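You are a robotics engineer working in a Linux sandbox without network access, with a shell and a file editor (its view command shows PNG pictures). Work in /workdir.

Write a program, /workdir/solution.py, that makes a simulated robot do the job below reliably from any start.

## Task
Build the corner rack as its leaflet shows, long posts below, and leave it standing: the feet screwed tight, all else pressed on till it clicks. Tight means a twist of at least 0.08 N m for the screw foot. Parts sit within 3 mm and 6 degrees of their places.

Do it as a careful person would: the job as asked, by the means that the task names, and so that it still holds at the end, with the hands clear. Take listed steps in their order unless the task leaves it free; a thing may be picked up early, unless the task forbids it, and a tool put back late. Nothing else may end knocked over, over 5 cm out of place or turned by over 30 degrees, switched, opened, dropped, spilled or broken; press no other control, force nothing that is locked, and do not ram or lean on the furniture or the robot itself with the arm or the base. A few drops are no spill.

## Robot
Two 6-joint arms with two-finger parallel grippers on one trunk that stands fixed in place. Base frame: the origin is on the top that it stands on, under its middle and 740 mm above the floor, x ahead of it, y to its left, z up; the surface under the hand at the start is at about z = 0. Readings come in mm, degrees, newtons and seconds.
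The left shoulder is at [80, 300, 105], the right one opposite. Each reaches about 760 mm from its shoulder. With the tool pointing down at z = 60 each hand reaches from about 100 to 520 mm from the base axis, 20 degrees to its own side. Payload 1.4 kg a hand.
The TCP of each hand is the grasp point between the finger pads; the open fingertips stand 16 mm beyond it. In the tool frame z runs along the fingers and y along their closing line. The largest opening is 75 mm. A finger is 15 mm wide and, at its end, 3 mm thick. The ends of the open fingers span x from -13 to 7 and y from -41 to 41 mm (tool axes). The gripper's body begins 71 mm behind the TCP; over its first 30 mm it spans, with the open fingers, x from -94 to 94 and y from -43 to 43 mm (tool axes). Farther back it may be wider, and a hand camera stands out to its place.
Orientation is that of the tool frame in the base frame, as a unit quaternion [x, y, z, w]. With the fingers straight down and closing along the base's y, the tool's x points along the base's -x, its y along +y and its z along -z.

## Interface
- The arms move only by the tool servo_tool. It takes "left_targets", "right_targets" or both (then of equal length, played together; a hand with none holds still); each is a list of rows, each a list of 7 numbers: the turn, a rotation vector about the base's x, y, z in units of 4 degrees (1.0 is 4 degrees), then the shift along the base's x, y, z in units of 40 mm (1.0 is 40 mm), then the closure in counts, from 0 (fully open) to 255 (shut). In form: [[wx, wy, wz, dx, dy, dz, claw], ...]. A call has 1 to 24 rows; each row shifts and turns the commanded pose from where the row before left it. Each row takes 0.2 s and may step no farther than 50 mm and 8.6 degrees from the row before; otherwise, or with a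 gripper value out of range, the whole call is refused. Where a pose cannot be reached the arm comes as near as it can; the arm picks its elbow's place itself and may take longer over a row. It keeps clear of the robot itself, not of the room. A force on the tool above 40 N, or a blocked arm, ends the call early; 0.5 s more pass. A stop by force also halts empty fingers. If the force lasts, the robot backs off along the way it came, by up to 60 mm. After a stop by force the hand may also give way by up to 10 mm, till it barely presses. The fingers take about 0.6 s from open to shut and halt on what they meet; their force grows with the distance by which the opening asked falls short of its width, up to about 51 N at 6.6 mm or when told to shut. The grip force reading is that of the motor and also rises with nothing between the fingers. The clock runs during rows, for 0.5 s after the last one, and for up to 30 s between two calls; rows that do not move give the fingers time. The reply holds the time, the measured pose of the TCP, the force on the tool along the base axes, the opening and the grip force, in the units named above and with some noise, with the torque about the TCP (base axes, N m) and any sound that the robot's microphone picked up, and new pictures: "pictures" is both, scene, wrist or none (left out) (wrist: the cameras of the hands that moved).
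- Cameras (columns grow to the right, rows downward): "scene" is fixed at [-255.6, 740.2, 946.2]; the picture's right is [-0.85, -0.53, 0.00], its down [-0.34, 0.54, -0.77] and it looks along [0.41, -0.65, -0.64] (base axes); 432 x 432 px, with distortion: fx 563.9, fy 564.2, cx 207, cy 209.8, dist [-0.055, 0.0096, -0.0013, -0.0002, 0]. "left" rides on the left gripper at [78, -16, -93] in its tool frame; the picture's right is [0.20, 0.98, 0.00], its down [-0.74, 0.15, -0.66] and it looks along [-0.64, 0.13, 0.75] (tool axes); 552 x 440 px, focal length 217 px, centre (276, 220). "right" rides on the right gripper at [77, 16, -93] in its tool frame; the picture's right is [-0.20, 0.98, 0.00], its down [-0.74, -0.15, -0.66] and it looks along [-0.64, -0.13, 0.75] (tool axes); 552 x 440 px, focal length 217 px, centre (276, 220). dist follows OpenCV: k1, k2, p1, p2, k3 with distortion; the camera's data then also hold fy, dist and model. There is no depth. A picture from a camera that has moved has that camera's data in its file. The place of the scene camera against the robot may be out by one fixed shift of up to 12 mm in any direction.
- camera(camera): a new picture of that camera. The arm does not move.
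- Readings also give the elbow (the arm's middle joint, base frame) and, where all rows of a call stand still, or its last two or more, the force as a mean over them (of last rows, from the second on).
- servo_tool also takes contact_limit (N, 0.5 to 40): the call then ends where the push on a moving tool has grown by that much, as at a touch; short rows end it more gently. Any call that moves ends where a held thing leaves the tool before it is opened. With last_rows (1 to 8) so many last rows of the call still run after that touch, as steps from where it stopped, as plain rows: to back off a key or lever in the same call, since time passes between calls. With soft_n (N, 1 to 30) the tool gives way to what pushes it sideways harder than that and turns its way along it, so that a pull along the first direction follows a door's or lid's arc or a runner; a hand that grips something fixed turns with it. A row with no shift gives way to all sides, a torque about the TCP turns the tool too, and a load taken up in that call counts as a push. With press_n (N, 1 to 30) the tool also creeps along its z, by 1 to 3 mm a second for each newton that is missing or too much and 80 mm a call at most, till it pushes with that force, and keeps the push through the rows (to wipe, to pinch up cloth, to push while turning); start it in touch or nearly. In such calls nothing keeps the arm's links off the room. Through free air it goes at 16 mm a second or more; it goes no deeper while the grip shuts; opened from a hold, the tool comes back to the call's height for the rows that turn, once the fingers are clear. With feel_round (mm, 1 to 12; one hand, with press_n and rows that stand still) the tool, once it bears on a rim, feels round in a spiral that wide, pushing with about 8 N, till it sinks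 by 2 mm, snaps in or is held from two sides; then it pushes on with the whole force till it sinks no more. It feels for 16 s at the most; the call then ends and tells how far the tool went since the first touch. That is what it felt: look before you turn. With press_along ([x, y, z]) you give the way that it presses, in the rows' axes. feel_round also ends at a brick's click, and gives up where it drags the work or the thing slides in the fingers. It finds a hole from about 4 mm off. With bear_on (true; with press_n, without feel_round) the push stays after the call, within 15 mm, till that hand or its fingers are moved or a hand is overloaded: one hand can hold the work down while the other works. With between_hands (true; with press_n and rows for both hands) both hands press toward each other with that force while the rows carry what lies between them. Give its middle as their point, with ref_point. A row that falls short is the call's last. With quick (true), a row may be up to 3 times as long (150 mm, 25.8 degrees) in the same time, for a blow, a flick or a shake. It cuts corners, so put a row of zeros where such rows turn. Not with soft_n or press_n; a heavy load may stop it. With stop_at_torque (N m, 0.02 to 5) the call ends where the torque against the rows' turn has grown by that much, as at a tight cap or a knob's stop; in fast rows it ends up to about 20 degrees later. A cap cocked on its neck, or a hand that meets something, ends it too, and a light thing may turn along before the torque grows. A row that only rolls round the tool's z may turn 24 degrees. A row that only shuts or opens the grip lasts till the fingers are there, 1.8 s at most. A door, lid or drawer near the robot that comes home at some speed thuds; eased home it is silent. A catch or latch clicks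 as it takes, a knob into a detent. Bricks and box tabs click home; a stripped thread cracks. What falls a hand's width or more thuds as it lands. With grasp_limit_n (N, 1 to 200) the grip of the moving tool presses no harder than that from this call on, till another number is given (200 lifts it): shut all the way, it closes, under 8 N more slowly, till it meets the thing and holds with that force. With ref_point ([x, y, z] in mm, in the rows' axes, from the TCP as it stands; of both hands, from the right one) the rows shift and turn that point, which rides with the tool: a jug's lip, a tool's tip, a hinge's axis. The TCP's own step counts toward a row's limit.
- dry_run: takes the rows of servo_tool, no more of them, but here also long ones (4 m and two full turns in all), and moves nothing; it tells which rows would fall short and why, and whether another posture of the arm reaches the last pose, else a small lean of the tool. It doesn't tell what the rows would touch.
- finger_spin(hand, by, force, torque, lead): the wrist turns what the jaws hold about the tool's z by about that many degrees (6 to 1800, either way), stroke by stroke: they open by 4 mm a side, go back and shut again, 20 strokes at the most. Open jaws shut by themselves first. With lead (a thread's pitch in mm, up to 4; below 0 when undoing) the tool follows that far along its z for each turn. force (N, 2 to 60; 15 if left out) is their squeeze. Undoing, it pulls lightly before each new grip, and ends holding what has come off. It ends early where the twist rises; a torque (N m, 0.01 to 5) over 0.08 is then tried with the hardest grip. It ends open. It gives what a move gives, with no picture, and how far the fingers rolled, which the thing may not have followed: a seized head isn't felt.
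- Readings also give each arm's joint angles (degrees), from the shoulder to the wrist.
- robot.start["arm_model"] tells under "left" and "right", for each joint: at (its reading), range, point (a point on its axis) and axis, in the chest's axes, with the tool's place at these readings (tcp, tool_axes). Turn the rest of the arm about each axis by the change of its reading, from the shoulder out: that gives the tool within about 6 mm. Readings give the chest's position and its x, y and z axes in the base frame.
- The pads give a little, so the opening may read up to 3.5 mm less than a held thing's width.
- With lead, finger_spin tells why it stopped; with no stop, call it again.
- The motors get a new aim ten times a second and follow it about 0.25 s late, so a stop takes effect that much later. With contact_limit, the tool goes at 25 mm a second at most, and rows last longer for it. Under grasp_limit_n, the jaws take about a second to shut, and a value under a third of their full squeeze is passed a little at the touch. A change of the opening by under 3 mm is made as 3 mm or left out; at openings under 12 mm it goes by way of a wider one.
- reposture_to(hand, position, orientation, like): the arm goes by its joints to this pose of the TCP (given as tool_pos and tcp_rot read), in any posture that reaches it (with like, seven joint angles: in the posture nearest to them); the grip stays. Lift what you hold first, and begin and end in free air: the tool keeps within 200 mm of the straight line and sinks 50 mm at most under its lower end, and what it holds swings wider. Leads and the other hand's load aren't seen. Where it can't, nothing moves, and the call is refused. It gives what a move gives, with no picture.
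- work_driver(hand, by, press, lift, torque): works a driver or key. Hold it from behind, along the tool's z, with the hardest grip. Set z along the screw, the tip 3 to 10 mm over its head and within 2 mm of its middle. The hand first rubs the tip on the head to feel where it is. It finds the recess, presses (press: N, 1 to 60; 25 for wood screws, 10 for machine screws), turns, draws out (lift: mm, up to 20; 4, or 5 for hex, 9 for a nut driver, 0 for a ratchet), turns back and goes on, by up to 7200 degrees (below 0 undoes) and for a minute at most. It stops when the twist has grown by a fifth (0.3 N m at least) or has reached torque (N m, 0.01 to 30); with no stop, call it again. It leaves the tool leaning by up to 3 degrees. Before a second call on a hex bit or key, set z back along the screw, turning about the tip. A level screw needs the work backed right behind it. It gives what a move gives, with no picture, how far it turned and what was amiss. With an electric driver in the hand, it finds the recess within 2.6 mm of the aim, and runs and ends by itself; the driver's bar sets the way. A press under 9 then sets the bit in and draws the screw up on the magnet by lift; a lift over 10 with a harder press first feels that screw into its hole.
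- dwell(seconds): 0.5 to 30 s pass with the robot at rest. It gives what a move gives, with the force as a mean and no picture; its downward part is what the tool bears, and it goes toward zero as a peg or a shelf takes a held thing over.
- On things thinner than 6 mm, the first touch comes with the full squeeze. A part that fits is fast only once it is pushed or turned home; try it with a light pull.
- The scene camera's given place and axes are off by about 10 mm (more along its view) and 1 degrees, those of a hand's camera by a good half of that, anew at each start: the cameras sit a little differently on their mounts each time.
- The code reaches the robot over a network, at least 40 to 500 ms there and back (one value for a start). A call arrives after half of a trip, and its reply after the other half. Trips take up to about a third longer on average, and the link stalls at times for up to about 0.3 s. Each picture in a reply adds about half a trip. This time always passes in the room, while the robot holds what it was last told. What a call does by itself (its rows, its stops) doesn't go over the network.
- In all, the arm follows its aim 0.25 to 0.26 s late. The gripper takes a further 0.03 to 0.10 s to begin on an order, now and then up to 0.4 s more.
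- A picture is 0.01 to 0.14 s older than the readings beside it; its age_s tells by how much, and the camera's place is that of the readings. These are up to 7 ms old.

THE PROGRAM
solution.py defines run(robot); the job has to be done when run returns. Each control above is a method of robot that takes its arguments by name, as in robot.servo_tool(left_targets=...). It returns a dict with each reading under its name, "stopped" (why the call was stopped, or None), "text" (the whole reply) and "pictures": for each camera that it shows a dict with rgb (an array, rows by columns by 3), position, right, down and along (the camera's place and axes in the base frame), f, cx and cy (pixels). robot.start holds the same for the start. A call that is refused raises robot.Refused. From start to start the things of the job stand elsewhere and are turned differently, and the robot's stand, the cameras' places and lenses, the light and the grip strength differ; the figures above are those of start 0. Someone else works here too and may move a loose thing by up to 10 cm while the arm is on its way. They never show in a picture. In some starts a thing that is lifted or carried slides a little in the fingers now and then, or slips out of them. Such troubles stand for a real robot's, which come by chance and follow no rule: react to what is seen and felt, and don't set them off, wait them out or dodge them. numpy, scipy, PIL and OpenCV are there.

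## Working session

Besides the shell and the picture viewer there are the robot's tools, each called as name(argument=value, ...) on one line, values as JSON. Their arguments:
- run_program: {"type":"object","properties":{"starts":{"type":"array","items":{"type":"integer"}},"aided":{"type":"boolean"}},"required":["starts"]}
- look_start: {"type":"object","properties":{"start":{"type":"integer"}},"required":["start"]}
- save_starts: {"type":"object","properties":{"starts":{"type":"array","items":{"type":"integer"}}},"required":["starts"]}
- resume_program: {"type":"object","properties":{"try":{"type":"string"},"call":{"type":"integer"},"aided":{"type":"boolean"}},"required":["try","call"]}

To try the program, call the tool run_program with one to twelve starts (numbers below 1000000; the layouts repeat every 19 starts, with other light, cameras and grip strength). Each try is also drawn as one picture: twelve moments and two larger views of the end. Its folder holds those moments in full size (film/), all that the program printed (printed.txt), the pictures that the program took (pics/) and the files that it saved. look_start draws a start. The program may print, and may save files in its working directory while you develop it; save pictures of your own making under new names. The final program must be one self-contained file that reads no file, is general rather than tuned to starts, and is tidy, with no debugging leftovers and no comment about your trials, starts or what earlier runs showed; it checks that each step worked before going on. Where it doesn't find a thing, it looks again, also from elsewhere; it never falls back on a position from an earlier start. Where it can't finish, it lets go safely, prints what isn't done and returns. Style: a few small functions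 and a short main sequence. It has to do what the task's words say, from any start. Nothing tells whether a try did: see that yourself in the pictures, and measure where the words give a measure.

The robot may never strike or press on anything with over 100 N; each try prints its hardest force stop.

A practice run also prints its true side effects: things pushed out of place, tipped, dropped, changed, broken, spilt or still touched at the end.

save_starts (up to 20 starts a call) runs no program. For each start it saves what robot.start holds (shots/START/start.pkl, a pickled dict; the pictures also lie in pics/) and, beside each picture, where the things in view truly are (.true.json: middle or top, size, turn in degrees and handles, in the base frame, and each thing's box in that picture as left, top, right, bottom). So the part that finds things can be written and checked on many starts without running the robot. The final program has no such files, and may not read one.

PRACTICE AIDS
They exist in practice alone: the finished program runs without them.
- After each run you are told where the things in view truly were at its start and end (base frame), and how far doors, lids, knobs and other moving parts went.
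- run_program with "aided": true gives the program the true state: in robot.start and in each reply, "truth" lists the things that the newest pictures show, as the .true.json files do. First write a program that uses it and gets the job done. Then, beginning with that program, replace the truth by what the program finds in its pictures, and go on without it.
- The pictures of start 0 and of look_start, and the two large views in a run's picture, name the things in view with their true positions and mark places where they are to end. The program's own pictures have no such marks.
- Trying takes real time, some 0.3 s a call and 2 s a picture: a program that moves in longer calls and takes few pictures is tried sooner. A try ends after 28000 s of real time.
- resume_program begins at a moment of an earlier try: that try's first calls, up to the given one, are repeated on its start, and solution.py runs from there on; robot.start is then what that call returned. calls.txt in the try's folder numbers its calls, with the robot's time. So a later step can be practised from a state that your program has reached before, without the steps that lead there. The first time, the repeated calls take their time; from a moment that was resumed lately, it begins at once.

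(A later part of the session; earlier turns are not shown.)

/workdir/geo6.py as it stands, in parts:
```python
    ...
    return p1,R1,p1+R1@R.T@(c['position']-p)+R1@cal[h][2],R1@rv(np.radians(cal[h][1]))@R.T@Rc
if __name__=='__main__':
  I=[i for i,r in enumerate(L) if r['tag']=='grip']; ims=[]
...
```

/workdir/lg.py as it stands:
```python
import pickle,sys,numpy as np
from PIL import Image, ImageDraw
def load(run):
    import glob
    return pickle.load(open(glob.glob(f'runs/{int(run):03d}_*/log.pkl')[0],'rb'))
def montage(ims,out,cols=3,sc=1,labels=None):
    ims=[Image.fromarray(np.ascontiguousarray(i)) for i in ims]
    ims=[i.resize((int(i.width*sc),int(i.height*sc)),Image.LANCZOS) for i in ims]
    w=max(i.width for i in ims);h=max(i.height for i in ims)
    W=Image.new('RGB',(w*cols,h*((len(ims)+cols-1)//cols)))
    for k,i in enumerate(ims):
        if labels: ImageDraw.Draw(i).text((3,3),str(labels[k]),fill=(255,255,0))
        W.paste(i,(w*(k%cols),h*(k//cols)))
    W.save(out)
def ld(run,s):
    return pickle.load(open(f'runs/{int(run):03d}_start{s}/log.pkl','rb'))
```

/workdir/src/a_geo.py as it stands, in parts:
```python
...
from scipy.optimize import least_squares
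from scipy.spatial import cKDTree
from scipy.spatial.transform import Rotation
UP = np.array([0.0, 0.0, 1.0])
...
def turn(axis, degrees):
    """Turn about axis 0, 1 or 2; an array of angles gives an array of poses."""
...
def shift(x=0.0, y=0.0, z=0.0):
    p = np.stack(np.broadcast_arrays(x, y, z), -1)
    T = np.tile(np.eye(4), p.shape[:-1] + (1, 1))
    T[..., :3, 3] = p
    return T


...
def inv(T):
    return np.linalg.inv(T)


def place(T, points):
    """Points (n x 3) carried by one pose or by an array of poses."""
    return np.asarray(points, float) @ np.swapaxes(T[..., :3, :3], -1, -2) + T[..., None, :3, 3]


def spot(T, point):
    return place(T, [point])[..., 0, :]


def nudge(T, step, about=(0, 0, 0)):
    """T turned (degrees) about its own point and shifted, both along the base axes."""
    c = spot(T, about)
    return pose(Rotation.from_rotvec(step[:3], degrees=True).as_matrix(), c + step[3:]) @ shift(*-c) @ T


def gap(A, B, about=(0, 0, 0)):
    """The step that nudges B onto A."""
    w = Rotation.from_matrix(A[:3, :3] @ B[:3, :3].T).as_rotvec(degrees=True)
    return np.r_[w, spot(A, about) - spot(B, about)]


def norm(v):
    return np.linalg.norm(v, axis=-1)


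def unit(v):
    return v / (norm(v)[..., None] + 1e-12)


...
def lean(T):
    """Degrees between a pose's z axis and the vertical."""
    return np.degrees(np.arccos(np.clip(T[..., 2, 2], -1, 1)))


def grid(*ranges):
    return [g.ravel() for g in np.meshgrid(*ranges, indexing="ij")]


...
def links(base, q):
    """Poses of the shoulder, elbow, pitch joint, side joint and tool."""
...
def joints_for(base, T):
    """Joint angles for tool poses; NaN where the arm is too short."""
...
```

View /workdir/v/m.png

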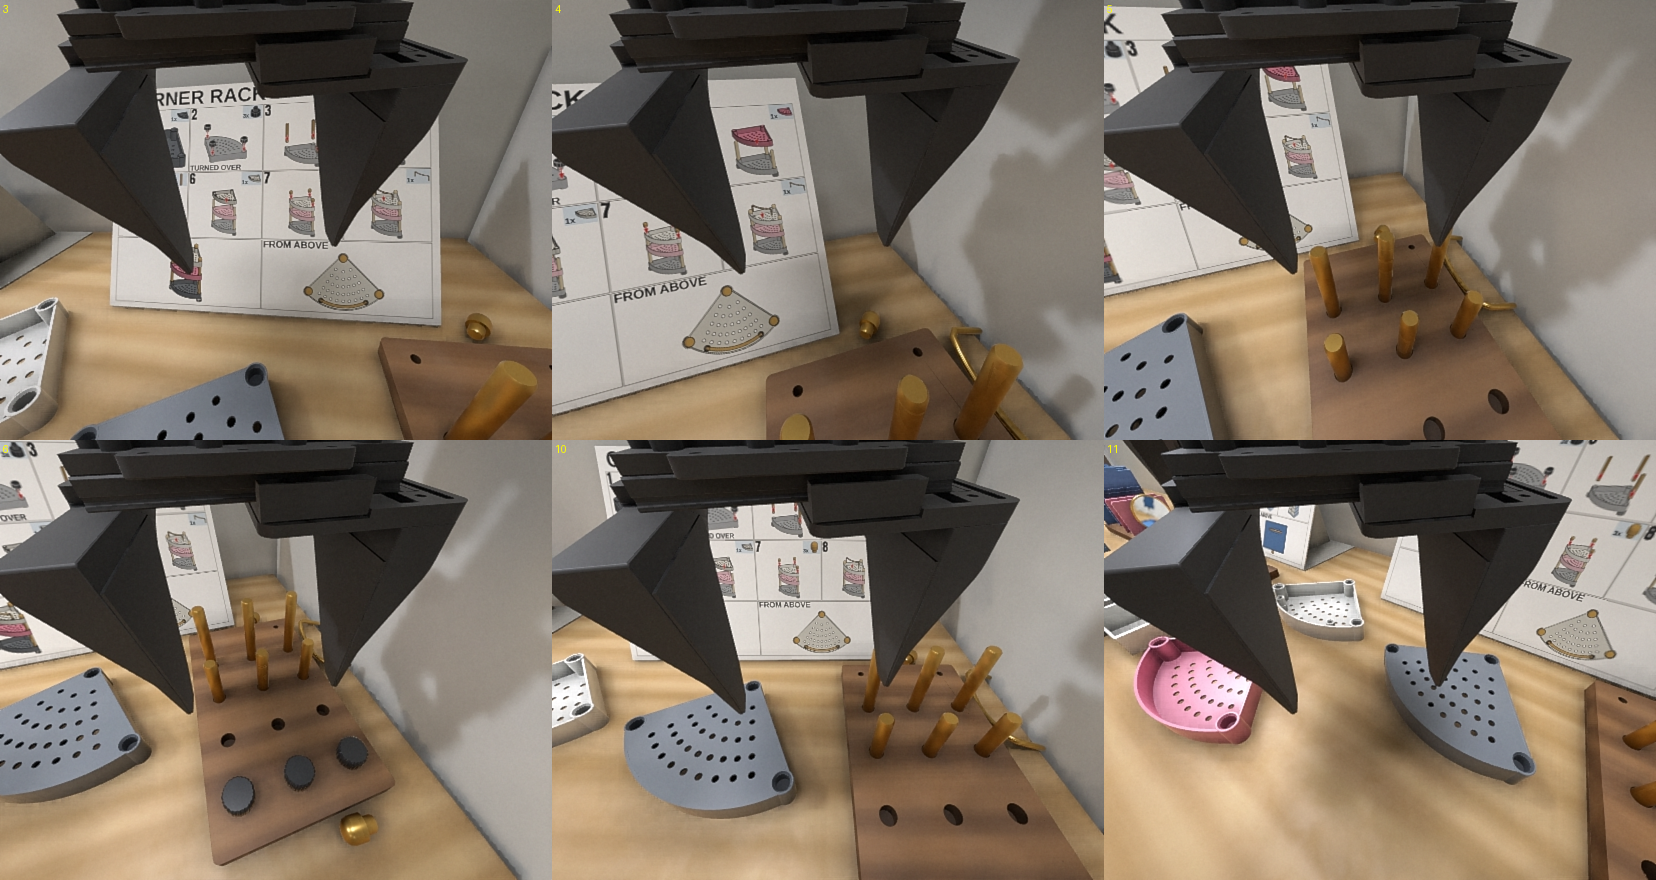

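```bash
cd /workdir && sed -i 's/from scipy.spatial import cKDTree/from scipy.spatial import ConvexHull, cKDTree/' src/a_geo.py && cat > src/b_shapes.py <<'EOF'


# ---------------------------------------------------------------- shapes

def arc(radius, z, degrees, centre=(0, 0)):
    a = np.radians(degrees)
    return np.c_[centre[0] + radius * np.cos(a), centre[1] + radius * np.sin(a), np.full(len(a), z)]


def barrel(*profile, centre=(0, 0)):
    """Corners of a round piece, from (radius, z) pairs."""
    return np.vstack([arc(r, z, np.arange(0, 360, 12), centre) for r, z in profile])


def box(xs, ys, zs):
    return np.array(list(itertools.product(xs, ys, zs)), float)


def slab(outline, *heights):
    return np.array([[p[0], p[1], z] for p in outline for z in heights])


def edge(points):
    """A sharp edge as rows of point and direction."""
    return np.c_[points, unit(np.gradient(points, axis=0, edge_order=2))]


def rim(radius, z, centre, count):
    return edge(arc(radius, z, np.arange(-1, count + 1) * 360 / count, centre))[1:-1]


def surface(corners, spacing):
    """Points spread evenly over a convex piece."""
    points = []
    for triangle in corners[ConvexHull(corners).simplices]:
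        a, b, c = np.roll(triangle, 1 - norm(triangle - np.roll(triangle, 1, 0)).argmin(), 0)
        u, v = grid(*[np.linspace(0, 1, int(norm(side) * 1.5 / spacing) + 2) for side in (b - a, c - a)])
        points.append((a + u[:, None] * (b - a)) * (1 - v[:, None]) + v[:, None] * c)
    points = np.vstack(points)
    points = points[np.argsort(-norm(points - corners.mean(0)))]
    return points[np.unique(np.floor(points / spacing).astype(int) @ [1, 1000, 1000000], return_index=True)[1]]


class Shape:
    """A union of convex pieces. It is seen by its sharp edges if it has any, else by its outline."""

    def __init__(self, pieces, edges=None, spacing=2.5):
        self.pieces, self.edges = pieces, edges
        self.planes = [np.unique(ConvexHull(p).equations.round(5), axis=0) for p in pieces]
        self.skin = np.vstack([surface(p, spacing) for p in pieces])
        self.middle = (self.skin.min(0) + self.skin.max(0)) / 2
        self.reach = norm(self.skin - self.middle).max()

    def hides(self, eye, points, slack=1.5):
        """Which points lie behind the shape as seen from the eye, all in the shape's frame."""
        rays, hidden = points - eye, np.zeros(len(points), bool)
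        length = norm(rays)
        near = norm(np.cross(rays, self.middle - eye)) < self.reach * length
        for planes in self.planes if near.any() else []:
            slope = rays[near] @ planes[:, :3].T + 1e-9
            hit = -(planes[:, :3] @ eye + planes[:, 3]) / slope
            enter, leave = np.where(slope < 0, hit, 0).max(1), np.where(slope > 0, hit, 9).min(1)
            hidden[near] |= (enter < leave) & (enter < 1 - slack / length[near])
        return hidden


# A tray's frame: origin under its corner socket, x along its middle line, z up when it stands upright.
SOCKETS = np.array([[0.0, 0.0], [91.92, 91.92], [91.92, -91.92]])
RAIL_SOCKETS = np.array([[115.0, 59.3], [115.0, -59.3]])
TRAY_HEIGHT, WALL_TOP, FLOOR_TOP = 30.0, 28.0, 2.5
DRAINS = np.vstack([arc(r, 0, np.linspace(-33, 33, n))
                    for r, n in ((35.6, 3), (55.9, 5), (76.25, 7), (96.55, 9), (114.85, 9))])


def side_wall(sign, offset, z, lengths):
    return place(turn(2, 45 * sign), [[s, sign * offset, z] for s in lengths])


def tray_shape(rail_sockets=False):
    walls = [np.vstack([side_wall(s, d, 0, (0, 130)) for d in (8.8, 6.4)]) for s in (1, -1)]
    walls += [np.vstack([arc(r, 0, [a, a + 15]) for r in (139.3, 136.5)]) for a in range(-45, 45, 15)]
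    pieces = [slab(w, 0, WALL_TOP) for w in walls] + [slab(np.vstack(walls), 0, FLOOR_TOP)]
    pieces += [barrel((9.8, 0), (9.8, TRAY_HEIGHT), centre=c) for c in SOCKETS]
    edges = [rim(3.2, z, c, 8) for c in DRAINS for z in (0, FLOOR_TOP)]
    edges += [rim(r, z, c, 24) for c in SOCKETS for r, z in ((8.8, 0), (9.8, TRAY_HEIGHT), (8.6, TRAY_HEIGHT))]
    for inset, z in ((0, 0), (0, WALL_TOP), (2.4, WALL_TOP)):
        edges += [edge(side_wall(s, 8.8 - inset, z, np.linspace(14, 116, 20))) for s in (1, -1)]
        edges += [edge(arc(139.1 - inset, z, np.linspace(-38, 38, 36)))]
    if rail_sockets:
        pieces += [barrel((6.2, 0), (6.2, TRAY_HEIGHT), centre=c) for c in RAIL_SOCKETS]
        edges += [rim(5.0, TRAY_HEIGHT, c, 16) for c in RAIL_SOCKETS]
    return Shape(pieces, np.vstack(edges))


TRAY, TOP_TRAY = tray_shape(), tray_shape(rail_sockets=True)

# A finger's frame is the tool's, moved out to its pad; it is given for the finger on the +y side.
FINGER_LAYERS = [box((-8, 6), (0, 3), [17]), box((-26, 6), (0, 7), [0]), box((-46, 7), (0, 14), [-20]),
                 box((-68, 8), (0, 30), [-37]), box((-100, 10), (0, 30), [-50, -65])]
FINGERS = {sign: Shape([np.vstack(pair) * [1, sign, 1] for pair in zip(FINGER_LAYERS, FINGER_LAYERS[1:])], spacing=9)
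           for sign in (1, -1)}
PALM = Shape([box((-95, 14), (-46, 46), (-85, -62))], spacing=12)
FINGERTIP, OPEN = np.array([6.0, 1.5, 17.0]), 75.0


class Part:
    """A thing on the table, in the rack or in a hand; its pose is kept relative to what carries it."""

    def __init__(self, name, shape, T):
        self.name, self.shape, self.carrier, self.offset = name, shape, None, T

    @property
    def pose(self):
        return self.offset if self.carrier is None else self.carrier.pose @ self.offset

    @pose.setter
    def pose(self, T):
        self.offset = T if self.carrier is None else inv(self.carrier.pose) @ T

    @property
    def middle(self):
        return spot(self.pose, self.shape.middle)

    def hand_to(self, carrier):
        T, self.carrier = self.pose, carrier
        self.pose = T
EOF
cat > src/c_vision.py <<'EOF'


# ---------------------------------------------------------------- pictures

FOCAL, CENTRE, SIZE = 217.0, np.array([275.5, 219.5]), np.array([552, 440])


def pixels(points):
    """Pixels of points given in the camera's frame."""
    return FOCAL * points[..., :2] / np.maximum(points[..., 2:], 1.0) + CENTRE


def sample(image, at):
    """An image's values at pixel positions."""
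    if image.ndim == 3:
        return np.stack([sample(image[..., c], at) for c in range(image.shape[2])], -1)
    return map_coordinates(image, [at[..., 1], at[..., 0]], order=1, mode="nearest")


class Shot:
    """A picture from a hand's camera, with the hand's state when it was taken."""

    def __init__(self, arm, rgb):
        self.arm, self.rgb, self.reading, self.opening = arm, rgb, arm.reading, arm.opening
        self.tones = np.log(cv2.GaussianBlur(rgb.astype("f4"), (0, 0), 0.5) + 12)
        self.locate()

    def locate(self):
        self.tool = self.arm.true_pose(self.reading)
        self.camera = self.tool @ self.arm.mount

    def project(self, points):
        return pixels(place(inv(self.camera), points))

    def on_level(self, at, z):
        """Where the rays through these pixels meet the level z."""
        rays = np.c_[(at - CENTRE) / FOCAL, np.ones(len(at))] @ self.camera[:3, :3].T
        return self.camera[:3, 3] + rays * ((z - self.camera[2, 3]) / np.minimum(rays[:, 2], -1e-3))[:, None]

    def sees(self, points, blockers=(), slack=1.5):
        """Which points are in the picture and hidden neither by the hand nor by a (shape, pose) blocker."""
        local = place(inv(self.camera), points)
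        seen = (local[:, 2] > 20) & (np.abs(pixels(local) - CENTRE) < SIZE / 2 - 4).all(1)
        hand = [(FINGERS[s], self.tool @ shift(y=s * self.opening / 2)) for s in (1, -1)] + [(PALM, self.tool)]
        for shape, T in hand + list(blockers):
            seen[seen] = ~shape.hides(spot(inv(T), self.camera[:3, 3]), place(inv(T), points[seen]), slack)
        return seen


def sharp_edges(shot, shape, T, blockers):
    """The visible edge points of a shape (in its frame) and their normals in the picture."""
    edges = shape.edges[shot.sees(place(T, shape.edges[:, :3]), [(shape, T), *blockers])]
    along = unit(shot.project(place(T, edges[:, :3] + 0.1 * edges[:, 3:])) - shot.project(place(T, edges[:, :3])))
    return edges[:, :3], along[:, ::-1] * [-1, 1]


def strongest_step(shot, at, normals, span):
    """For each pixel, the place of the strongest change of tone along its normal, and whether there is one."""
    offsets = np.arange(-span - 0.5, span + 0.51, 0.25)
    tones = sample(shot.tones, at[:, None] + offsets[:, None] * normals[:, None])
    change, offsets = norm(tones[:, 4:] - tones[:, :-4]), offsets[2:-2]
    best, height = change.argmax(1), change.max(1)
    peak = np.clip(change - 0.7 * height[:, None], 0, None) * (np.abs(offsets - offsets[best, None]) < 1.3)
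    found = (best > 0) & (best < len(offsets) - 1) & (height > 0.05)
    return at + ((peak * offsets).sum(1) / (peak.sum(1) + 1e-9))[:, None] * normals, found


def edge_equations(shot, shape, T, blockers, span):
    """Pixel misses of a shape's edges, their derivatives by a nudge about its middle, and the points tried."""
    points, normals = sharp_edges(shot, shape, T, blockers)
    points = place(T, points)
    at = shot.project(points)
    target, found = strongest_step(shot, at, normals, span)
    slopes = np.stack([((shot.project(points + 0.01 * e) - at) * normals).sum(1) / 0.01 for e in np.eye(3)], 1)
    slopes = np.c_[np.radians(np.cross(points - spot(T, shape.middle), slopes)), slopes]
    return ((target - at) * normals).sum(1)[found], slopes[found], len(points)


class Fit:
    """A shape's pose, refined on its edges. `doubt` gives the degrees and mm by which the guess may be out."""

    def __init__(self, shape, guess, shots, doubt, blockers=(), spans=(4, 3, 2, 2, 1.5, 1.5)):
        self.pose, prior = guess, np.diag(1.0 / np.square(doubt))
        for span in spans:
            misses, slopes, tried = zip(*[edge_equations(s, shape, self.pose, blockers, span) for s in shots])
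            misses, slopes = np.concatenate(misses), np.vstack(slopes)
            drift, step = gap(self.pose, guess, shape.middle), np.zeros(6)
            for _ in range(4):
                weighted = slopes.T / (1 + ((misses - slopes @ step) / (span / 4)) ** 2)
                self.certainty = weighted @ slopes
                step = np.linalg.solve(self.certainty + prior, weighted @ misses - prior @ drift)
            self.pose = nudge(self.pose, step, shape.middle)
        self.hits = int((np.abs(misses - slopes @ step) < 0.8).sum())
        self.quality = self.hits / max(sum(tried), 1)


# ---------------------------------------------------------------- finding trays

def round_spots(shot):
    """Centres of the small spots that are darker than their surroundings in some colour."""
    darker = (np.log(cv2.medianBlur(shot.rgb, 25).astype("f4") + 12) - shot.tones).max(2) > 0.22
    _, _, stats, centres = cv2.connectedComponentsWithStats(darker.astype("u1"), connectivity=4)
    w, h, area = stats[:, 2:].T
    return centres[(area > 5) & (area < 300) & (area > 0.5 * w * h) & (np.maximum(w, h) < 2.8 * np.minimum(w, h))]


def drain_matches(points):
    """Ways to lay a tray's drain holes on points of a level, best first, as (point, hole) index arrays."""
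    holes, seen = DRAINS[:, 0] + 1j * DRAINS[:, 1], points[:, 0] + 1j * points[:, 1]
    a, b = np.nonzero(np.abs(np.abs(holes[:, None] - holes) - 20) < 4)
    i, j = np.nonzero(np.triu(np.abs(np.abs(seen[:, None] - seen) - 21) < 7))
    if len(i) < 8:
        return []
    picks = np.linspace(0, len(i) - 1, min(len(i), 60)).astype(int)
    i, j = i[picks, None], j[picks, None]
    factor = (seen[j] - seen[i]) / (holes[b] - holes[a])
    laid = (seen[i][..., None] + factor[..., None] * (holes - holes[a, None])).reshape(-1, len(holes))
    distance, nearest = cKDTree(points[:, :2]).query(np.stack([laid.real, laid.imag], -1))
    close = distance < 3.5
    return [(nearest[k][close[k]], np.flatnonzero(close[k]))
            for k in np.argsort(-np.exp(-(distance / 3) ** 2).sum(1))[:150] if close[k].sum() >= 8]


def pose_from_drains(shot, spots, pairs, z):
    """The pose of a tray, seen from the side whose floor lies at z in its frame, and the spots that it explains."""
    holes, (used, matched) = DRAINS * [1, 1 if z else -1, 1] + z * UP, pairs
    lens = np.array([[FOCAL, 0, CENTRE[0]], [0, FOCAL, CENTRE[1]], [0, 0, 1]])
    for limit in (4, 2.5, 1.5):
        if len(used) < 8:
            return None, used
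        _, w, p = cv2.solvePnP(holes[matched], spots[used], lens, None, flags=cv2.SOLVEPNP_SQPNP)
        T = pose(Rotation.from_rotvec(w.ravel()).as_matrix(), p.ravel())
        distance, nearest = cKDTree(spots).query(pixels(place(T, holes)))
        used, matched = nearest[distance < limit], np.flatnonzero(distance < limit)
    return shot.camera @ T, used


def tray_name(shot, T):
    """A tray's name by the colour of its floor."""
    floor = place(T, np.vstack([arc(r, 1, np.linspace(-30, 30, 15)) for r in (46, 66, 86, 105)]))
    floor = floor[shot.sees(floor)]
    red, green, blue = np.median(sample(shot.tones, shot.project(floor)), axis=0) if len(floor) else np.zeros(3)
    return "pink" if red - green > 0.22 else "grey" if blue - red > 0.06 else "white"


def trays_in(shot):
    """The trays that a picture shows well, as a dict of name and fit."""
    spots, found = round_spots(shot), {}
    for _ in range(3):
        if len(spots) < 12:
            break
        options = [(*pose_from_drains(shot, spots, pairs, FLOOR_TOP), pairs)
                   for pairs in drain_matches(shot.on_level(spots, 15))[:25]]
        if not options:
            break
        upright, used, pairs = max(options, key=lambda option: len(option[1]))
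        if len(used) < 12:
            break
        name, inverted = tray_name(shot, upright), upright @ shift(z=FLOOR_TOP) @ turn(0, 180)
        shape = TOP_TRAY if name == "white" else TRAY
        fit = max((Fit(shape, T, [shot], [3] * 3 + [5] * 3) for T in (upright, inverted)), key=lambda f: f.quality)
        if fit.quality > 0.55 and name not in found:
            found[name] = fit
        spots = np.delete(spots, used, axis=0)
    return found
EOF
cat > build.sh <<'EOF'
#!/bin/sh
# usage: build.sh [extra dev files...]  -> solution.py ; always also writes lib.py (for offline tests)
cd /workdir && cat src/*.py > lib.py && cat src/*.py "$@" > solution.py
EOF
chmod +x build.sh; cp solution.py old_survey.py; cat src/*.py > lib.py
cat > t7.py <<'EOF'
from lib import *
from lg import ld,montage
import time,sys
class A:
    def __init__(s,h,r):
        s.base=np.array([60,300 if h=='left' else -300,0.]); s.h=h; s.set(r); p=r['pictures'][h]
        s.mount=inv(s.true_pose(s.reading))@pose(np.array([p['right'],p['down'],p['along']]).T,p['position'])
    def set(s,r):
        s.reading=joints_for(s.base,pose(Rotation.from_quat(r[s.h+'_tcp_rot']).as_matrix(),r[s.h+'_tool_pos'])); s.opening=r[s.h+'_gripper_width']
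    def true_pose(s,q): return links(s.base,q)[-1]
for st in map(int,sys.argv[1:]):
    L=ld(9,st); arms={h:A(h,L[0]) for h in('left','right')}
    tr={t['name'].split()[0]:t for t in L[0]['truth'] if 'tray' in t['name']}
    t0=time.time()
    for i,r in enumerate(L):
        for h,p in r.get('pictures',{}).items():
            if h=='scene': continue
            arms[h].set(r); sh=Shot(arms[h],p['rgb'])
            for n,f in trays_in(sh).items():
                c=spot(f.pose,[64,0,15]); e=c-tr[n]['centre']
                print(f"{i}{h[0]} {n[0]} q{f.quality:.2f} n{f.hits} l{lean(f.pose):.0f} e{norm(e):.0f}",end=' | ')
    print('\n',st,time.time()-t0)
EOF
python t7.py 0 2 4
```

```text
0r g q0.88 n257 l179 e20 | 0l w q0.87 n422 l1 e19 | 6r g q0.87 n322 l179 e21 | 7r g q0.81 n311 l179 e22 | 8r g q0.94 n334 l178 e19 | 8r p q0.61 n185 l3 e28 | 10r g q0.74 n310 l179 e19 | 11r g q0.85 n359 l178 e19 | 11r p q0.71 n344 l2 e25 | 12r g q0.77 n285 l178 e16 | 12r p q0.78 n250 l2 e21 | 13r g q0.75 n328 l177 e20 | 14r g q0.79 n311 l178 e12 | 14r p q0.68 n127 l4 e18 | 15r g q0.86 n362 l178 e21 | 16r g q0.75 n301 l178 e15 | 16r p q0.66 n365 l3 e24 | 17r w q0.67 n394 l1 e22 | 17r g q0.92 n228 l179 e16 | 19l w q0.83 n492 l1 e9 | 20l w q0.75 n417 l1 e17 | 20l p q0.84 n284 l2 e8 | 20l g q0.91 n170 l178 e27 | 21l p q0.82 n468 l1 e14 | 21l g q0.83 n135 l179 e31 | 22l p q0.88 n467 l2 e9 | 22l w q0.76 n383 l2 e20 | 22l g q0.87 n292 l178 e27 | 23l g q0.89 n340 l179 e17 | 23l w q0.80 n401 l1 e12 | 24l p q0.91 n448 l2 e6 | 24l w q0.87 n401 l2 e12 | 25l p q0.83 n486 l2 e12 | 25l w q0.72 n225 l1 e22 | 26l p q0.87 n477 l1 e9 | 26l g q0.85 n322 l178 e27 | 27l p q0.83 n449 l2 e10 | 27l w q0.68 n363 l1 e19 | 28l g q0.77 n331 l179 e18 | 28l w q0.78 n431 l1 e13 | 
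 0 8.516412258148193
0l w q0.75 n394 l1 e10 | 6r w q0.83 n192 l178 e260 | 7r w q0.95 n310 l178 e262 | 9r w q0.85 n217 l178 e269 | 10r w q0.75 n332 l178 e259 | 11r w q0.70 n293 l178 e266 | 11r p q0.65 n275 l1 e12 | 12r w q0.65 n247 l178 e263 | 13r w q0.61 n262 l178 e268 | 14r w q0.63 n285 l178 e264 | 15r w q0.68 n285 l179 e263 | 16r w q0.68 n294 l177 e263 | 17r w q0.89 n218 l178 e258 | 19l w q0.71 n347 l2 e7 | 20l w q0.83 n254 l179 e266 | 21l p q0.77 n319 l177 e19 | 22l p q0.81 n281 l2 e7 | 22l w q0.87 n215 l179 e267 | 23l w q0.66 n289 l179 e262 | 24l p q0.83 n402 l3 e8 | 25l p q0.76 n437 l2 e13 | 25l w q0.84 n295 l179 e269 | 26l p q0.86 n345 l1 e7 | 26l w q0.72 n221 l3 e7 | 27l p q0.74 n226 l2 e12 | 28l w q0.91 n409 l179 e263 | 
 2 9.439356088638306
0l w q0.88 n458 l1 e4 | 7r g q0.83 n283 l176 e16 | 8r g q0.72 n150 l175 e24 | 9r g q0.75 n238 l176 e27 | 10r g q0.60 n236 l176 e19 | 11r g q0.57 n253 l177 e25 | 11r p q0.68 n341 l5 e29 | 12r p q0.77 n198 l4 e26 | 15r w q0.58 n254 l177 e233 | 16r p q0.63 n295 l176 e25 | 17r w q0.63 n294 l177 e25 | 19l w q0.81 n488 l1 e12 | 20l g q0.94 n343 l179 e7 | 20l w q0.76 n399 l1 e15 | 20l p q0.57 n134 l8 e13 | 21l p q0.77 n445 l1 e11 | 21l g q0.81 n240 l179 e15 | 22l p q0.88 n402 l1 e14 | 22l g q0.94 n330 l178 e18 | 22l w q0.81 n396 l2 e23 | 23l g q0.84 n343 l180 e13 | 23l w q0.80 n383 l1 e20 | 24l p q0.89 n433 l1 e13 | 24l w q0.88 n412 l1 e23 | 24l g q0.94 n131 l178 e20 | 25l p q0.83 n477 l1 e8 | 25l g q0.97 n269 l180 e2 | 25l w q0.70 n305 l1 e10 | 26l p q0.87 n440 l2 e12 | 26l g q0.84 n342 l179 e13 | 27l p q0.84 n361 l0 e9 | 27l w q0.72 n364 l0 e16 | 28l g q0.87 n397 l179 e14 | 28l w q0.79 n409 l1 e19 | 
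 4 10.966928958892822
```

```bash
cd /workdir && cat > t8.py <<'EOF'
from t7a import *
rows=[]
for st in (0,2,4,6,8,11,12,14,16,17):
    L=ld(9,st); arms={h:A(h,L[0]) for h in('left','right')}
    tr={t['name'].split()[0]:t for t in L[0]['truth'] if 'tray' in t['name']}
    S=shots_of(L,arms)
    for h in arms:
        SS=[s for s in S if s.arm.h==h]
        tabs=[]
        for s in SS:
            P=np.c_[tuple(grid(np.arange(100,540,10),np.arange(-420,250,10),[0]))]; P=P[s.sees(P)]
            tabs.append(sample(s.tones,s.project(P)))
        tab=np.median(np.vstack(tabs),0)
        for s in SS:
            spots=round_spots(s)
            for _ in range(3):
                o=[pose_from_drains(s,spots,p,FLOOR_TOP) for p in drain_matches(s.on_level(spots,15))[:25]] if len(spots)>11 else []
                if not o: break
                T,used=max(o,key=lambda o:len(o[1]))
                if len(used)<12: break
                n=min(tr,key=lambda n:norm(spot(T,[64,0,0])[:2]-tr[n]['centre'][:2]))
                floor = place(T, np.vstack([arc(r, 1, np.linspace(-30, 30, 15)) for r in (46, 66, 86, 105)])); floor=floor[s.sees(floor)]
                c=np.median(sample(s.tones,s.project(floor)),0)-tab
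                F=[Fit(TRAY,U,[s],[3]*3+[5]*3) for U in (T,T@shift(z=2.5)@turn(0,180))]
                if n=='grey': F=F[::-1]
                rows.append((st,h,n,c[0]-c[1],c[1]-c[2],c[1],F[0].hits,F[0].quality,F[1].hits,F[1].quality,len(used)))
                spots=np.delete(spots,used,0)
pickle.dump(rows,open('t8.pkl','wb'))
np.set_printoptions(precision=2,suppress=True,linewidth=200)
for n in('grey','pink','white'):
    X=np.array([r[3:] for r in rows if r[2]==n]); print(n,len(X)); print(np.percentile(X,[0,3,50,97,100],axis=0))
X=np.array([r[6:] for r in rows])
for k in (0,.2,.3,.4,.5,.6,.7): print(k,(X[:,0]*(1-k/X[:,1])<X[:,2]*(1-k/X[:,3])).sum())
EOF
sed -n '1,/def true_pose/p' t7.py > t7a.py; cat >> t7a.py <<'EOF'
import pickle
def shots_of(L,arms):
    S=[]
    for i,r in enumerate(L):
        for h,p in r.get('pictures',{}).items():
            if h=='scene': continue
            arms[h].set(r); s=Shot(arms[h],p['rgb']); s.i=i; S.append(s)
    return S
EOF
python t8.py
```

```text
grey 174
[[   nan    nan    nan  77.     0.37  24.     0.25  12.  ]
 [   nan    nan    nan 141.57   0.52  93.19   0.3   13.19]
 [   nan    nan    nan 287.     0.83 190.     0.47  30.  ]
 [   nan    nan    nan 407.43   0.98 303.05   0.64  33.  ]
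 [   nan    nan    nan 429.     0.99 318.     0.71  33.  ]]
pink 90
[[ -0.1   -0.41  -0.25 127.     0.4   78.     0.38  12.  ]
 [ -0.01  -0.39  -0.09 164.03   0.61 107.02   0.47  12.67]
 [  0.19  -0.36   0.18 363.     0.81 267.     0.7   28.  ]
 [  0.26  -0.31   0.41 477.     0.91 324.64   0.79  33.  ]
 [  0.27  -0.17   0.48 497.     0.94 344.     0.82  33.  ]]
white 112
[[   nan    nan    nan 104.     0.45  57.     0.32  12.  ]
 [   nan    nan    nan 132.31   0.48  99.31   0.4   12.  ]
 [   nan    nan    nan 346.5    0.74 240.5    0.62  23.  ]
 [   nan    nan    nan 468.36   0.88 298.35   0.73  32.  ]
 [   nan    nan    nan 481.     0.9  318.     0.75  33.  ]]
0 1
0.2 1
0.3 1
0.4 1
0.5 1
0.6 4
0.7 6
numpy/_core/fromnumeric.py:3860: RuntimeWarning: Mean of empty slice.
  return _methods._mean(a, axis=axis, dtype=dtype,
numpy/_core/_methods.py:136: RuntimeWarning: invalid value encountered in divide
  ret = um.true_divide(
```

```bash
cd /workdir && python - <<'EOF'
import pickle,numpy as np
rows=pickle.load(open('t8.pkl','rb'))
np.set_printoptions(precision=2,suppress=True,linewidth=200)
for n in('grey','pink','white'):
    X=np.array([r[3:6] for r in rows if r[2]==n and r[-1]>=14]); print(n,len(X)); print(np.nanpercentile(X,[0,3,50,97,100],axis=0).T)
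print([ (r[0],r[1],r[2],r[-1],round(r[7],2)) for r in rows if np.isnan(r[3])])
EOF
```

```text
grey 168
[[-0.23 -0.23 -0.19 -0.14 -0.13]
 [-0.3  -0.3  -0.27 -0.24 -0.22]
 [-0.55 -0.49 -0.1   0.12  0.22]]
pink 86
[[-0.1  -0.02  0.19  0.26  0.27]
 [-0.41 -0.39 -0.36 -0.32 -0.31]
 [-0.25 -0.09  0.18  0.42  0.48]]
white 102
[[-0.2  -0.19 -0.18 -0.14 -0.09]
 [-0.26 -0.25 -0.23 -0.2  -0.2 ]
 [ 0.17  0.3   0.49  0.62  0.65]]
[(2, 'right', 'white', 12, 0.67), (14, 'left', 'grey', 12, 0.92)]
```

```bash
cd /workdir && python - <<'EOF'
import re
s=open('src/a_geo.py').read()
s=s.replace('''    w = Rotation.from_matrix(A[:3, :3] @ B[:3, :3].T).as_rotvec(degrees=True)
    return np.r_[w, spot(A, about) - spot(B, about)]''','''    w = Rotation.from_matrix((A @ inv(B))[..., :3, :3]).as_rotvec(degrees=True)
    return np.concatenate([w, spot(A, about) - spot(B, about)], -1)''')
open('src/a_geo.py','w').write(s)
s=open('src/c_vision.py').read()
s=s.replace('''    red, green, blue = np.median(sample(shot.tones, shot.project(floor)), axis=0) if len(floor) else np.zeros(3)
    return "pink" if red - green > 0.22 else "grey" if blue - red > 0.06 else "white"
''','''    if len(floor) < 10:
        return None
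    red, green, blue = np.median(sample(shot.tones, shot.project(floor)), axis=0) - shot.arm.table_tone
    return "pink" if red - 2 * green + blue > 0.22 else "grey" if green < 0.2 else "white"
''').replace("key=lambda f: f.quality)\n        if fit.quality > 0.55 and name not in found:","key=lambda f: f.hits)\n        if name and fit.quality > 0.55 and name not in found:").replace("len(used) < 12:","len(used) < 13:")
open('src/c_vision.py','w').write(s)
EOF
cat src/*.py > lib.py
cat > t9.py <<'EOF'
from t7a import *
np.set_printoptions(precision=2,suppress=True,linewidth=220)
def table_tone(SS):
    P=np.c_[tuple(grid(np.arange(100,540,10),np.arange(-420,250,10),[0]))]
    return np.median(np.vstack([sample(s.tones,s.project(P[s.sees(P)])) for s in SS]),0)
D={}
for st in (0,2,4,6,8,11,12,14,16,17):
    L=ld(9,st); arms={h:A(h,L[0]) for h in('left','right')}
    S=shots_of(L,arms); obs=[]; tips={}
    for h,a in arms.items():
        SS=[s for s in S if s.arm is a]; a.table_tone=table_tone(SS)
        back=np.percentile([s.tones[...,0] for s in SS],75,axis=0)
        tips[h]=back-a.table_tone[0]
    for s in S:
        for n,f in trays_in(s).items(): obs.append((s.arm.h,n,s.reading,inv(s.camera)@f.pose,f.certainty,s.i))
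    D[st]=dict(obs=obs,back=tips,mount={h:a.mount for h,a in arms.items()},truth={t['name'].split()[0]:t for t in L[0]['truth'] if 'tray' in t['name']})
pickle.dump(D,open('t9.pkl','wb'))
montage([np.clip(D[st]['back'][h]*100+200,0,255).astype('u1')[::-1,::-1] for st in (0,4,11,16) for h in('left','right')],'v/m.png',4,.7)
EOF
python t9.py
```

```text
(no output)
```

View /workdir/v/m.png

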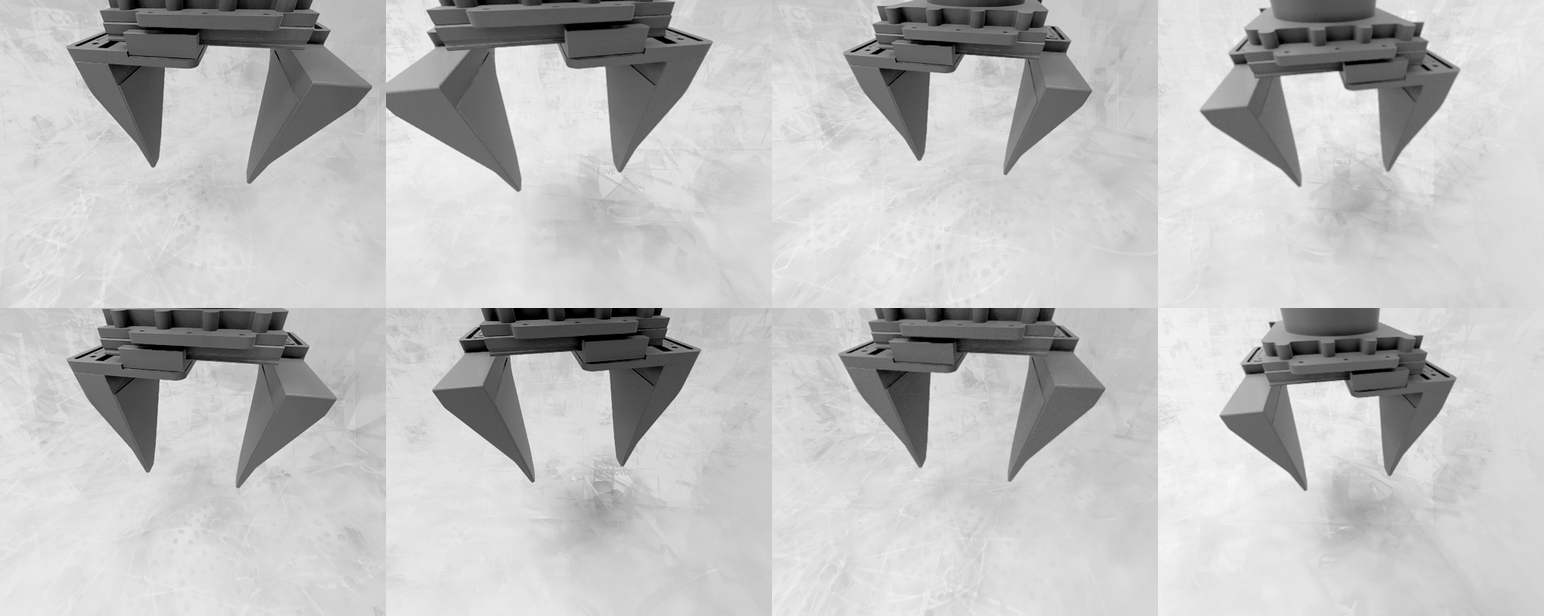

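```bash
cd /workdir && cat > t10.py <<'EOF'
from lib import *
import pickle,sys
np.set_printoptions(precision=2,suppress=True,linewidth=220)
D=pickle.load(open('t9.pkl','rb'))
def tips_of(back):
    big=cv2.resize(back.astype('f4'),None,fx=4,fy=4)
    n,lab,stats,_=cv2.connectedComponentsWithStats((big<-0.7).astype('u1'))
    rows,cols=np.nonzero(lab==1+stats[1:,4].argmax()); out=[]
    for _ in range(2):
        near=(rows<rows.min()+10)&(np.abs(cols-cols[rows.argmin()])<80)
        out.append([cols[near].mean(),rows.min()]); keep=np.abs(cols-out[-1][0])>330; rows,cols=rows[keep],cols[keep]
    return (np.array(sorted(out))+.5)/4-.5
def torques(base,q):
    sh,el,pi,si,tool=links(base,q); P=[T[...,:3,3] for T in (sh,el,pi,si)]
    ms=[(P[0]+P[1])/2,(P[1]+P[2])/2,P[3],spot(tool,[-44,0,-120])]; wt=[1.3,1.,.5,1.]
    ax=[sh[...,:3,1],el[...,:3,1],pi[...,:3,1],si[...,:3,0]]
    return np.stack([0*q[...,0]]+[sum(m*9.81e-3*(np.cross(c-P[j],-UP)*ax[j]).sum(-1) for c,m in list(zip(ms,wt))[j:]) for j in range(4)]+[0*q[...,0]],-1)
B={'left':np.array([60,300,0.]),'right':np.array([60,-300,0.])}
N=['grey','pink','white']
def lying(n,x): return shift(x[0],x[1],15)@turn(2,x[2]+(90 if n=='grey' else -90))@turn(0,180*(n=='grey'))@shift(-64,0,-15)
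for st,d in D.items():
    d['tips']={h:tips_of(d['back'][h]) for h in B}
    d['x0']=np.array([[*d['truth'][n]['centre'][:2],d['truth'][n]['yaw']] for n in N])
    d['O']={}
    for h in B:
        O=[o for o in d['obs'] if o[0]==h]; q=np.array([o[2] for o in O]); M=np.array([o[3] for o in O]); k=np.array([N.index(o[1]) for o in O])
        g=gap(links(B[h],q)[-1]@d['mount'][h]@M,np.array([lying(n,x) for n,x in zip(N,d['x0'])])[k],TRAY.middle); ok=(norm(g[:,:3])<20)&(norm(g[:,3:])<60)
        W=np.array([np.linalg.inv(np.linalg.cholesky(inv(o[4])+np.diag([.15]*3+[.4]*3)**2)) for o in O])
        d['O'][h]=q[ok],M[ok],k[ok],W[ok],torques(B[h],q[ok])
def res(x,d,G,truth,raw=False):
    T=np.array([lying(n,v) for n,v in zip(N,d['x0']+x[24:33].reshape(3,3))]); out=[]; R=[]
    for h,p in zip(B,x[:24].reshape(2,12)):
        q,M,k,W,tau=d['O'][h]; mount=nudge(d['mount'][h],p[6:])
        g=gap(links(B[h],q+p[:6]+tau*G[:6])[-1]@mount@M,T[k],TRAY.middle); R.append(g)
        out.append((W@g[...,None]).ravel())
        out.append((pixels(place(inv(mount),[[G[6],-G[7],G[8]],[G[6],G[7],G[8]]]))-d['tips'][h]).ravel()/.4)
        out.append(p/([2]*6+[.6]*3+[6]*3))
    out.append(x[24:33]/(0.4 if truth else 100))
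    return R if raw else np.concatenate(out)
if __name__=='__main__':
    G=np.array([0,0,0,.5,.5,0,6,39,17.]); X={st:np.zeros(33) for st in D}
    for it in range(3):
        H=np.diag(1/np.array([.01,1,1,1,1,.01,5,5,5])**2); b=np.zeros(9)
        for st,d in D.items():
            s=least_squares(res,X[st],args=(d,G,True),loss='soft_l1',f_scale=1.5); X[st]=s.x
            r=res(s.x,d,G,True); w=1/np.sqrt(1+(r/1.5)**2)
            Jx=np.array([(res(s.x+e*1e-4,d,G,True)-r)/1e-4 for e in np.eye(33)]).T*w[:,None]**.5; Jg=np.array([(res(s.x,d,G+e*1e-4,True)-r)/1e-4 for e in np.eye(9)]).T*w[:,None]**.5
            Jg-=Jx@np.linalg.lstsq(Jx,Jg,rcond=None)[0]; H+=Jg.T@Jg; b+=Jg.T@(r*w**.5)
        G-=np.linalg.solve(H,b); print(G,np.sqrt(np.diag(inv(H))))
    for st,d in D.items():
        s=least_squares(res,np.zeros(33),args=(d,G,False),loss='soft_l1',f_scale=1.5); x=s.x
        print(st,'L',x[:12],'R',x[12:24]); print('   trays',x[24:],'med',[np.median(np.abs(g),0) for g in res(x,d,G,False,True)],[len(d['O'][h][0]) for h in B])
EOF
python t10.py
```

```text
[ 0.    0.01  0.11  0.2   0.45  0.    3.63 40.91 19.68] [0.01 0.   0.03 0.05 0.1  0.01 0.42 0.23 0.65]
[ 0.    0.01  0.15  0.09  0.45  0.    3.33 41.2  19.91] [0.01 0.   0.03 0.05 0.1  0.01 0.39 0.21 0.6 ]
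[ 0.    0.02  0.17  0.06  0.45  0.    3.32 41.24 19.85] [0.01 0.   0.03 0.05 0.1  0.01 0.38 0.21 0.59]
0 L [ 0.07 -0.46 -0.49  0.11 -0.4  -3.19 -0.72  0.49  0.1  -4.71  5.63  4.06] R [  0.48  -0.22  -1.03   0.87   2.66   0.25  -0.78  -0.32   0.18  -9.79 -10.78   7.81]
   trays [ 0.51 -3.78  0.12 -0.71 -0.8  -0.36  0.9  -1.45  0.48] med [array([0.4 , 0.25, 0.17, 0.68, 0.62, 0.51]), array([0.38, 0.15, 0.16, 0.52, 0.76, 0.59])] [22, 18]
2 L [-0.2  -0.19 -1.21  0.27 -2.17 -1.31  0.68  0.55  0.02 -2.92 -3.1  10.01] R [ 0.22  0.13 -1.71 -0.51  0.09 -2.34 -0.45 -0.48  0.01  8.42 -0.82 -0.5 ]
   trays [ 5.12  1.36 -0.1   1.05  2.43  0.81  2.18  3.76 -0.05] med [array([0.23, 0.16, 0.23, 0.52, 0.48, 0.33]), array([0.32, 0.11, 0.15, 0.49, 0.75, 0.81])] [18, 12]
4 L [-0.93 -0.37 -0.55  0.36 -0.55 -2.61  0.26  0.43  0.59  6.33 -3.56 -2.21] R [-0.89  0.89 -1.71  3.85  2.21  1.13 -0.69 -0.03 -0.61 -0.17 -8.54 -5.62]
   trays [-6.89 -7.07 -0.53 -4.79 -2.6  -0.87 -3.06 -7.24 -0.93] med [array([0.25, 0.19, 0.17, 0.77, 0.48, 0.49]), array([0.63, 0.21, 0.21, 0.47, 0.79, 0.75])] [24, 9]
6 L [ 1.01 -0.33 -0.66  2.02 -1.29  2.85 -0.16  0.2   0.22  5.66  1.13 -2.3 ] R [ 2.46 -0.25 -1.54 -0.63  3.34 -0.18  0.92  0.11 -0.19 -0.54  4.23 -2.62]
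   trays [-0.39  5.75  1.27 -7.79  8.11  1.27 -4.94 12.41  1.3 ] med [array([0.46, 0.23, 0.16, 0.47, 0.55, 0.81]), array([0.49, 0.32, 0.07, 0.34, 0.45, 0.51])] [25, 13]
8 L [ 3.39  0.46 -0.49  5.87 -1.99 -0.65 -0.89  0.65  0.05  7.59 -1.08 -0.82] R [  3.87   0.16  -2.2   -2.07   0.91  -1.98  -0.81   0.01   0.78  14.36  13.94 -12.33]
   trays [  0.1   22.04   4.04 -17.89  15.43   3.89 -15.57  27.89   3.82] med [array([0.52, 0.15, 0.24, 0.92, 0.31, 0.53]), array([0.35, 0.2 , 0.16, 0.44, 0.94, 0.88])] [16, 15]
11 L [ 1.54 -0.37 -0.53  1.51  0.66  2.52 -0.21  0.14  0.01  0.57 -1.8   1.23] R [ 1.29  0.25 -1.85 -0.16  1.54  0.88 -0.33  0.4   0.47  4.78  0.39  3.67]
   trays [ 1.94  5.1   0.93 -4.07  3.    1.44 -2.38  8.56  0.76] med [array([0.25, 0.12, 0.18, 0.46, 0.41, 0.66]), array([0.14, 0.13, 0.15, 0.21, 0.43, 0.55])] [24, 17]
12 L [-1.97 -0.36 -1.13 -2.    0.58 -1.78  0.01 -0.02 -0.44 -7.4  -4.9   9.51] R [-2.25 -0.68 -0.09  2.73  1.77  0.63 -0.32 -0.81 -0.02 -6.37  5.52 -4.89]
   trays [ -1.67 -15.98  -1.67   3.04  -5.61  -2.73   5.42 -17.75  -2.06] med [array([0.31, 0.28, 0.18, 0.45, 0.42, 0.54]), array([0.61, 0.3 , 0.43, 0.57, 0.47, 2.04])] [17, 9]
14 L [ 2.08 -0.46 -0.69 -0.18  0.77  3.76  0.38  0.1   0.31 -0.56 -4.09  1.5 ] R [ 1.79  0.58 -2.32 -3.22  0.34 -2.14 -0.38 -0.37  0.66 -3.67 -4.26  7.32]
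   trays [16.58  8.14  1.87  7.22  4.55  1.84  9.9  13.31  1.92] med [array([0.19, 0.22, 0.19, 0.5 , 0.6 , 0.5 ]), array([0.28, 0.3 , 0.24, 0.43, 0.48, 0.94])] [18, 16]
16 L [-1.14 -0.33 -1.21 -0.77 -0.78  3.81 -0.43  0.61  0.51  4.39 -2.28  3.4 ] R [-0.93  0.04 -1.2   1.35  0.68  0.34  0.04 -0.53  0.14  6.42 -1.77 -7.37]
   trays [ 1.09 -4.7  -0.8   2.55 -0.12 -1.05  3.99 -4.36 -0.87] med [array([0.31, 0.15, 0.2 , 0.53, 0.36, 0.29]), array([0.35, 0.26, 0.12, 0.24, 0.59, 0.69])] [18, 12]
17 L [ 1.35 -0.64  0.2   2.33 -0.04 -1.79  0.71 -0.07  0.15 -0.76  1.53 -6.13] R [ 0.84 -0.24 -0.71  0.8   0.94  0.84  0.26  0.56 -0.13 -7.05  3.46  5.05]
   trays [-3.85  3.16  0.2  -7.04  1.62  0.26 -6.39  6.56  0.72] med [array([0.29, 0.31, 0.15, 1.06, 0.83, 0.71]), array([0.44, 0.26, 0.09, 0.56, 0.6 , 1.3 ])] [15, 19]
```

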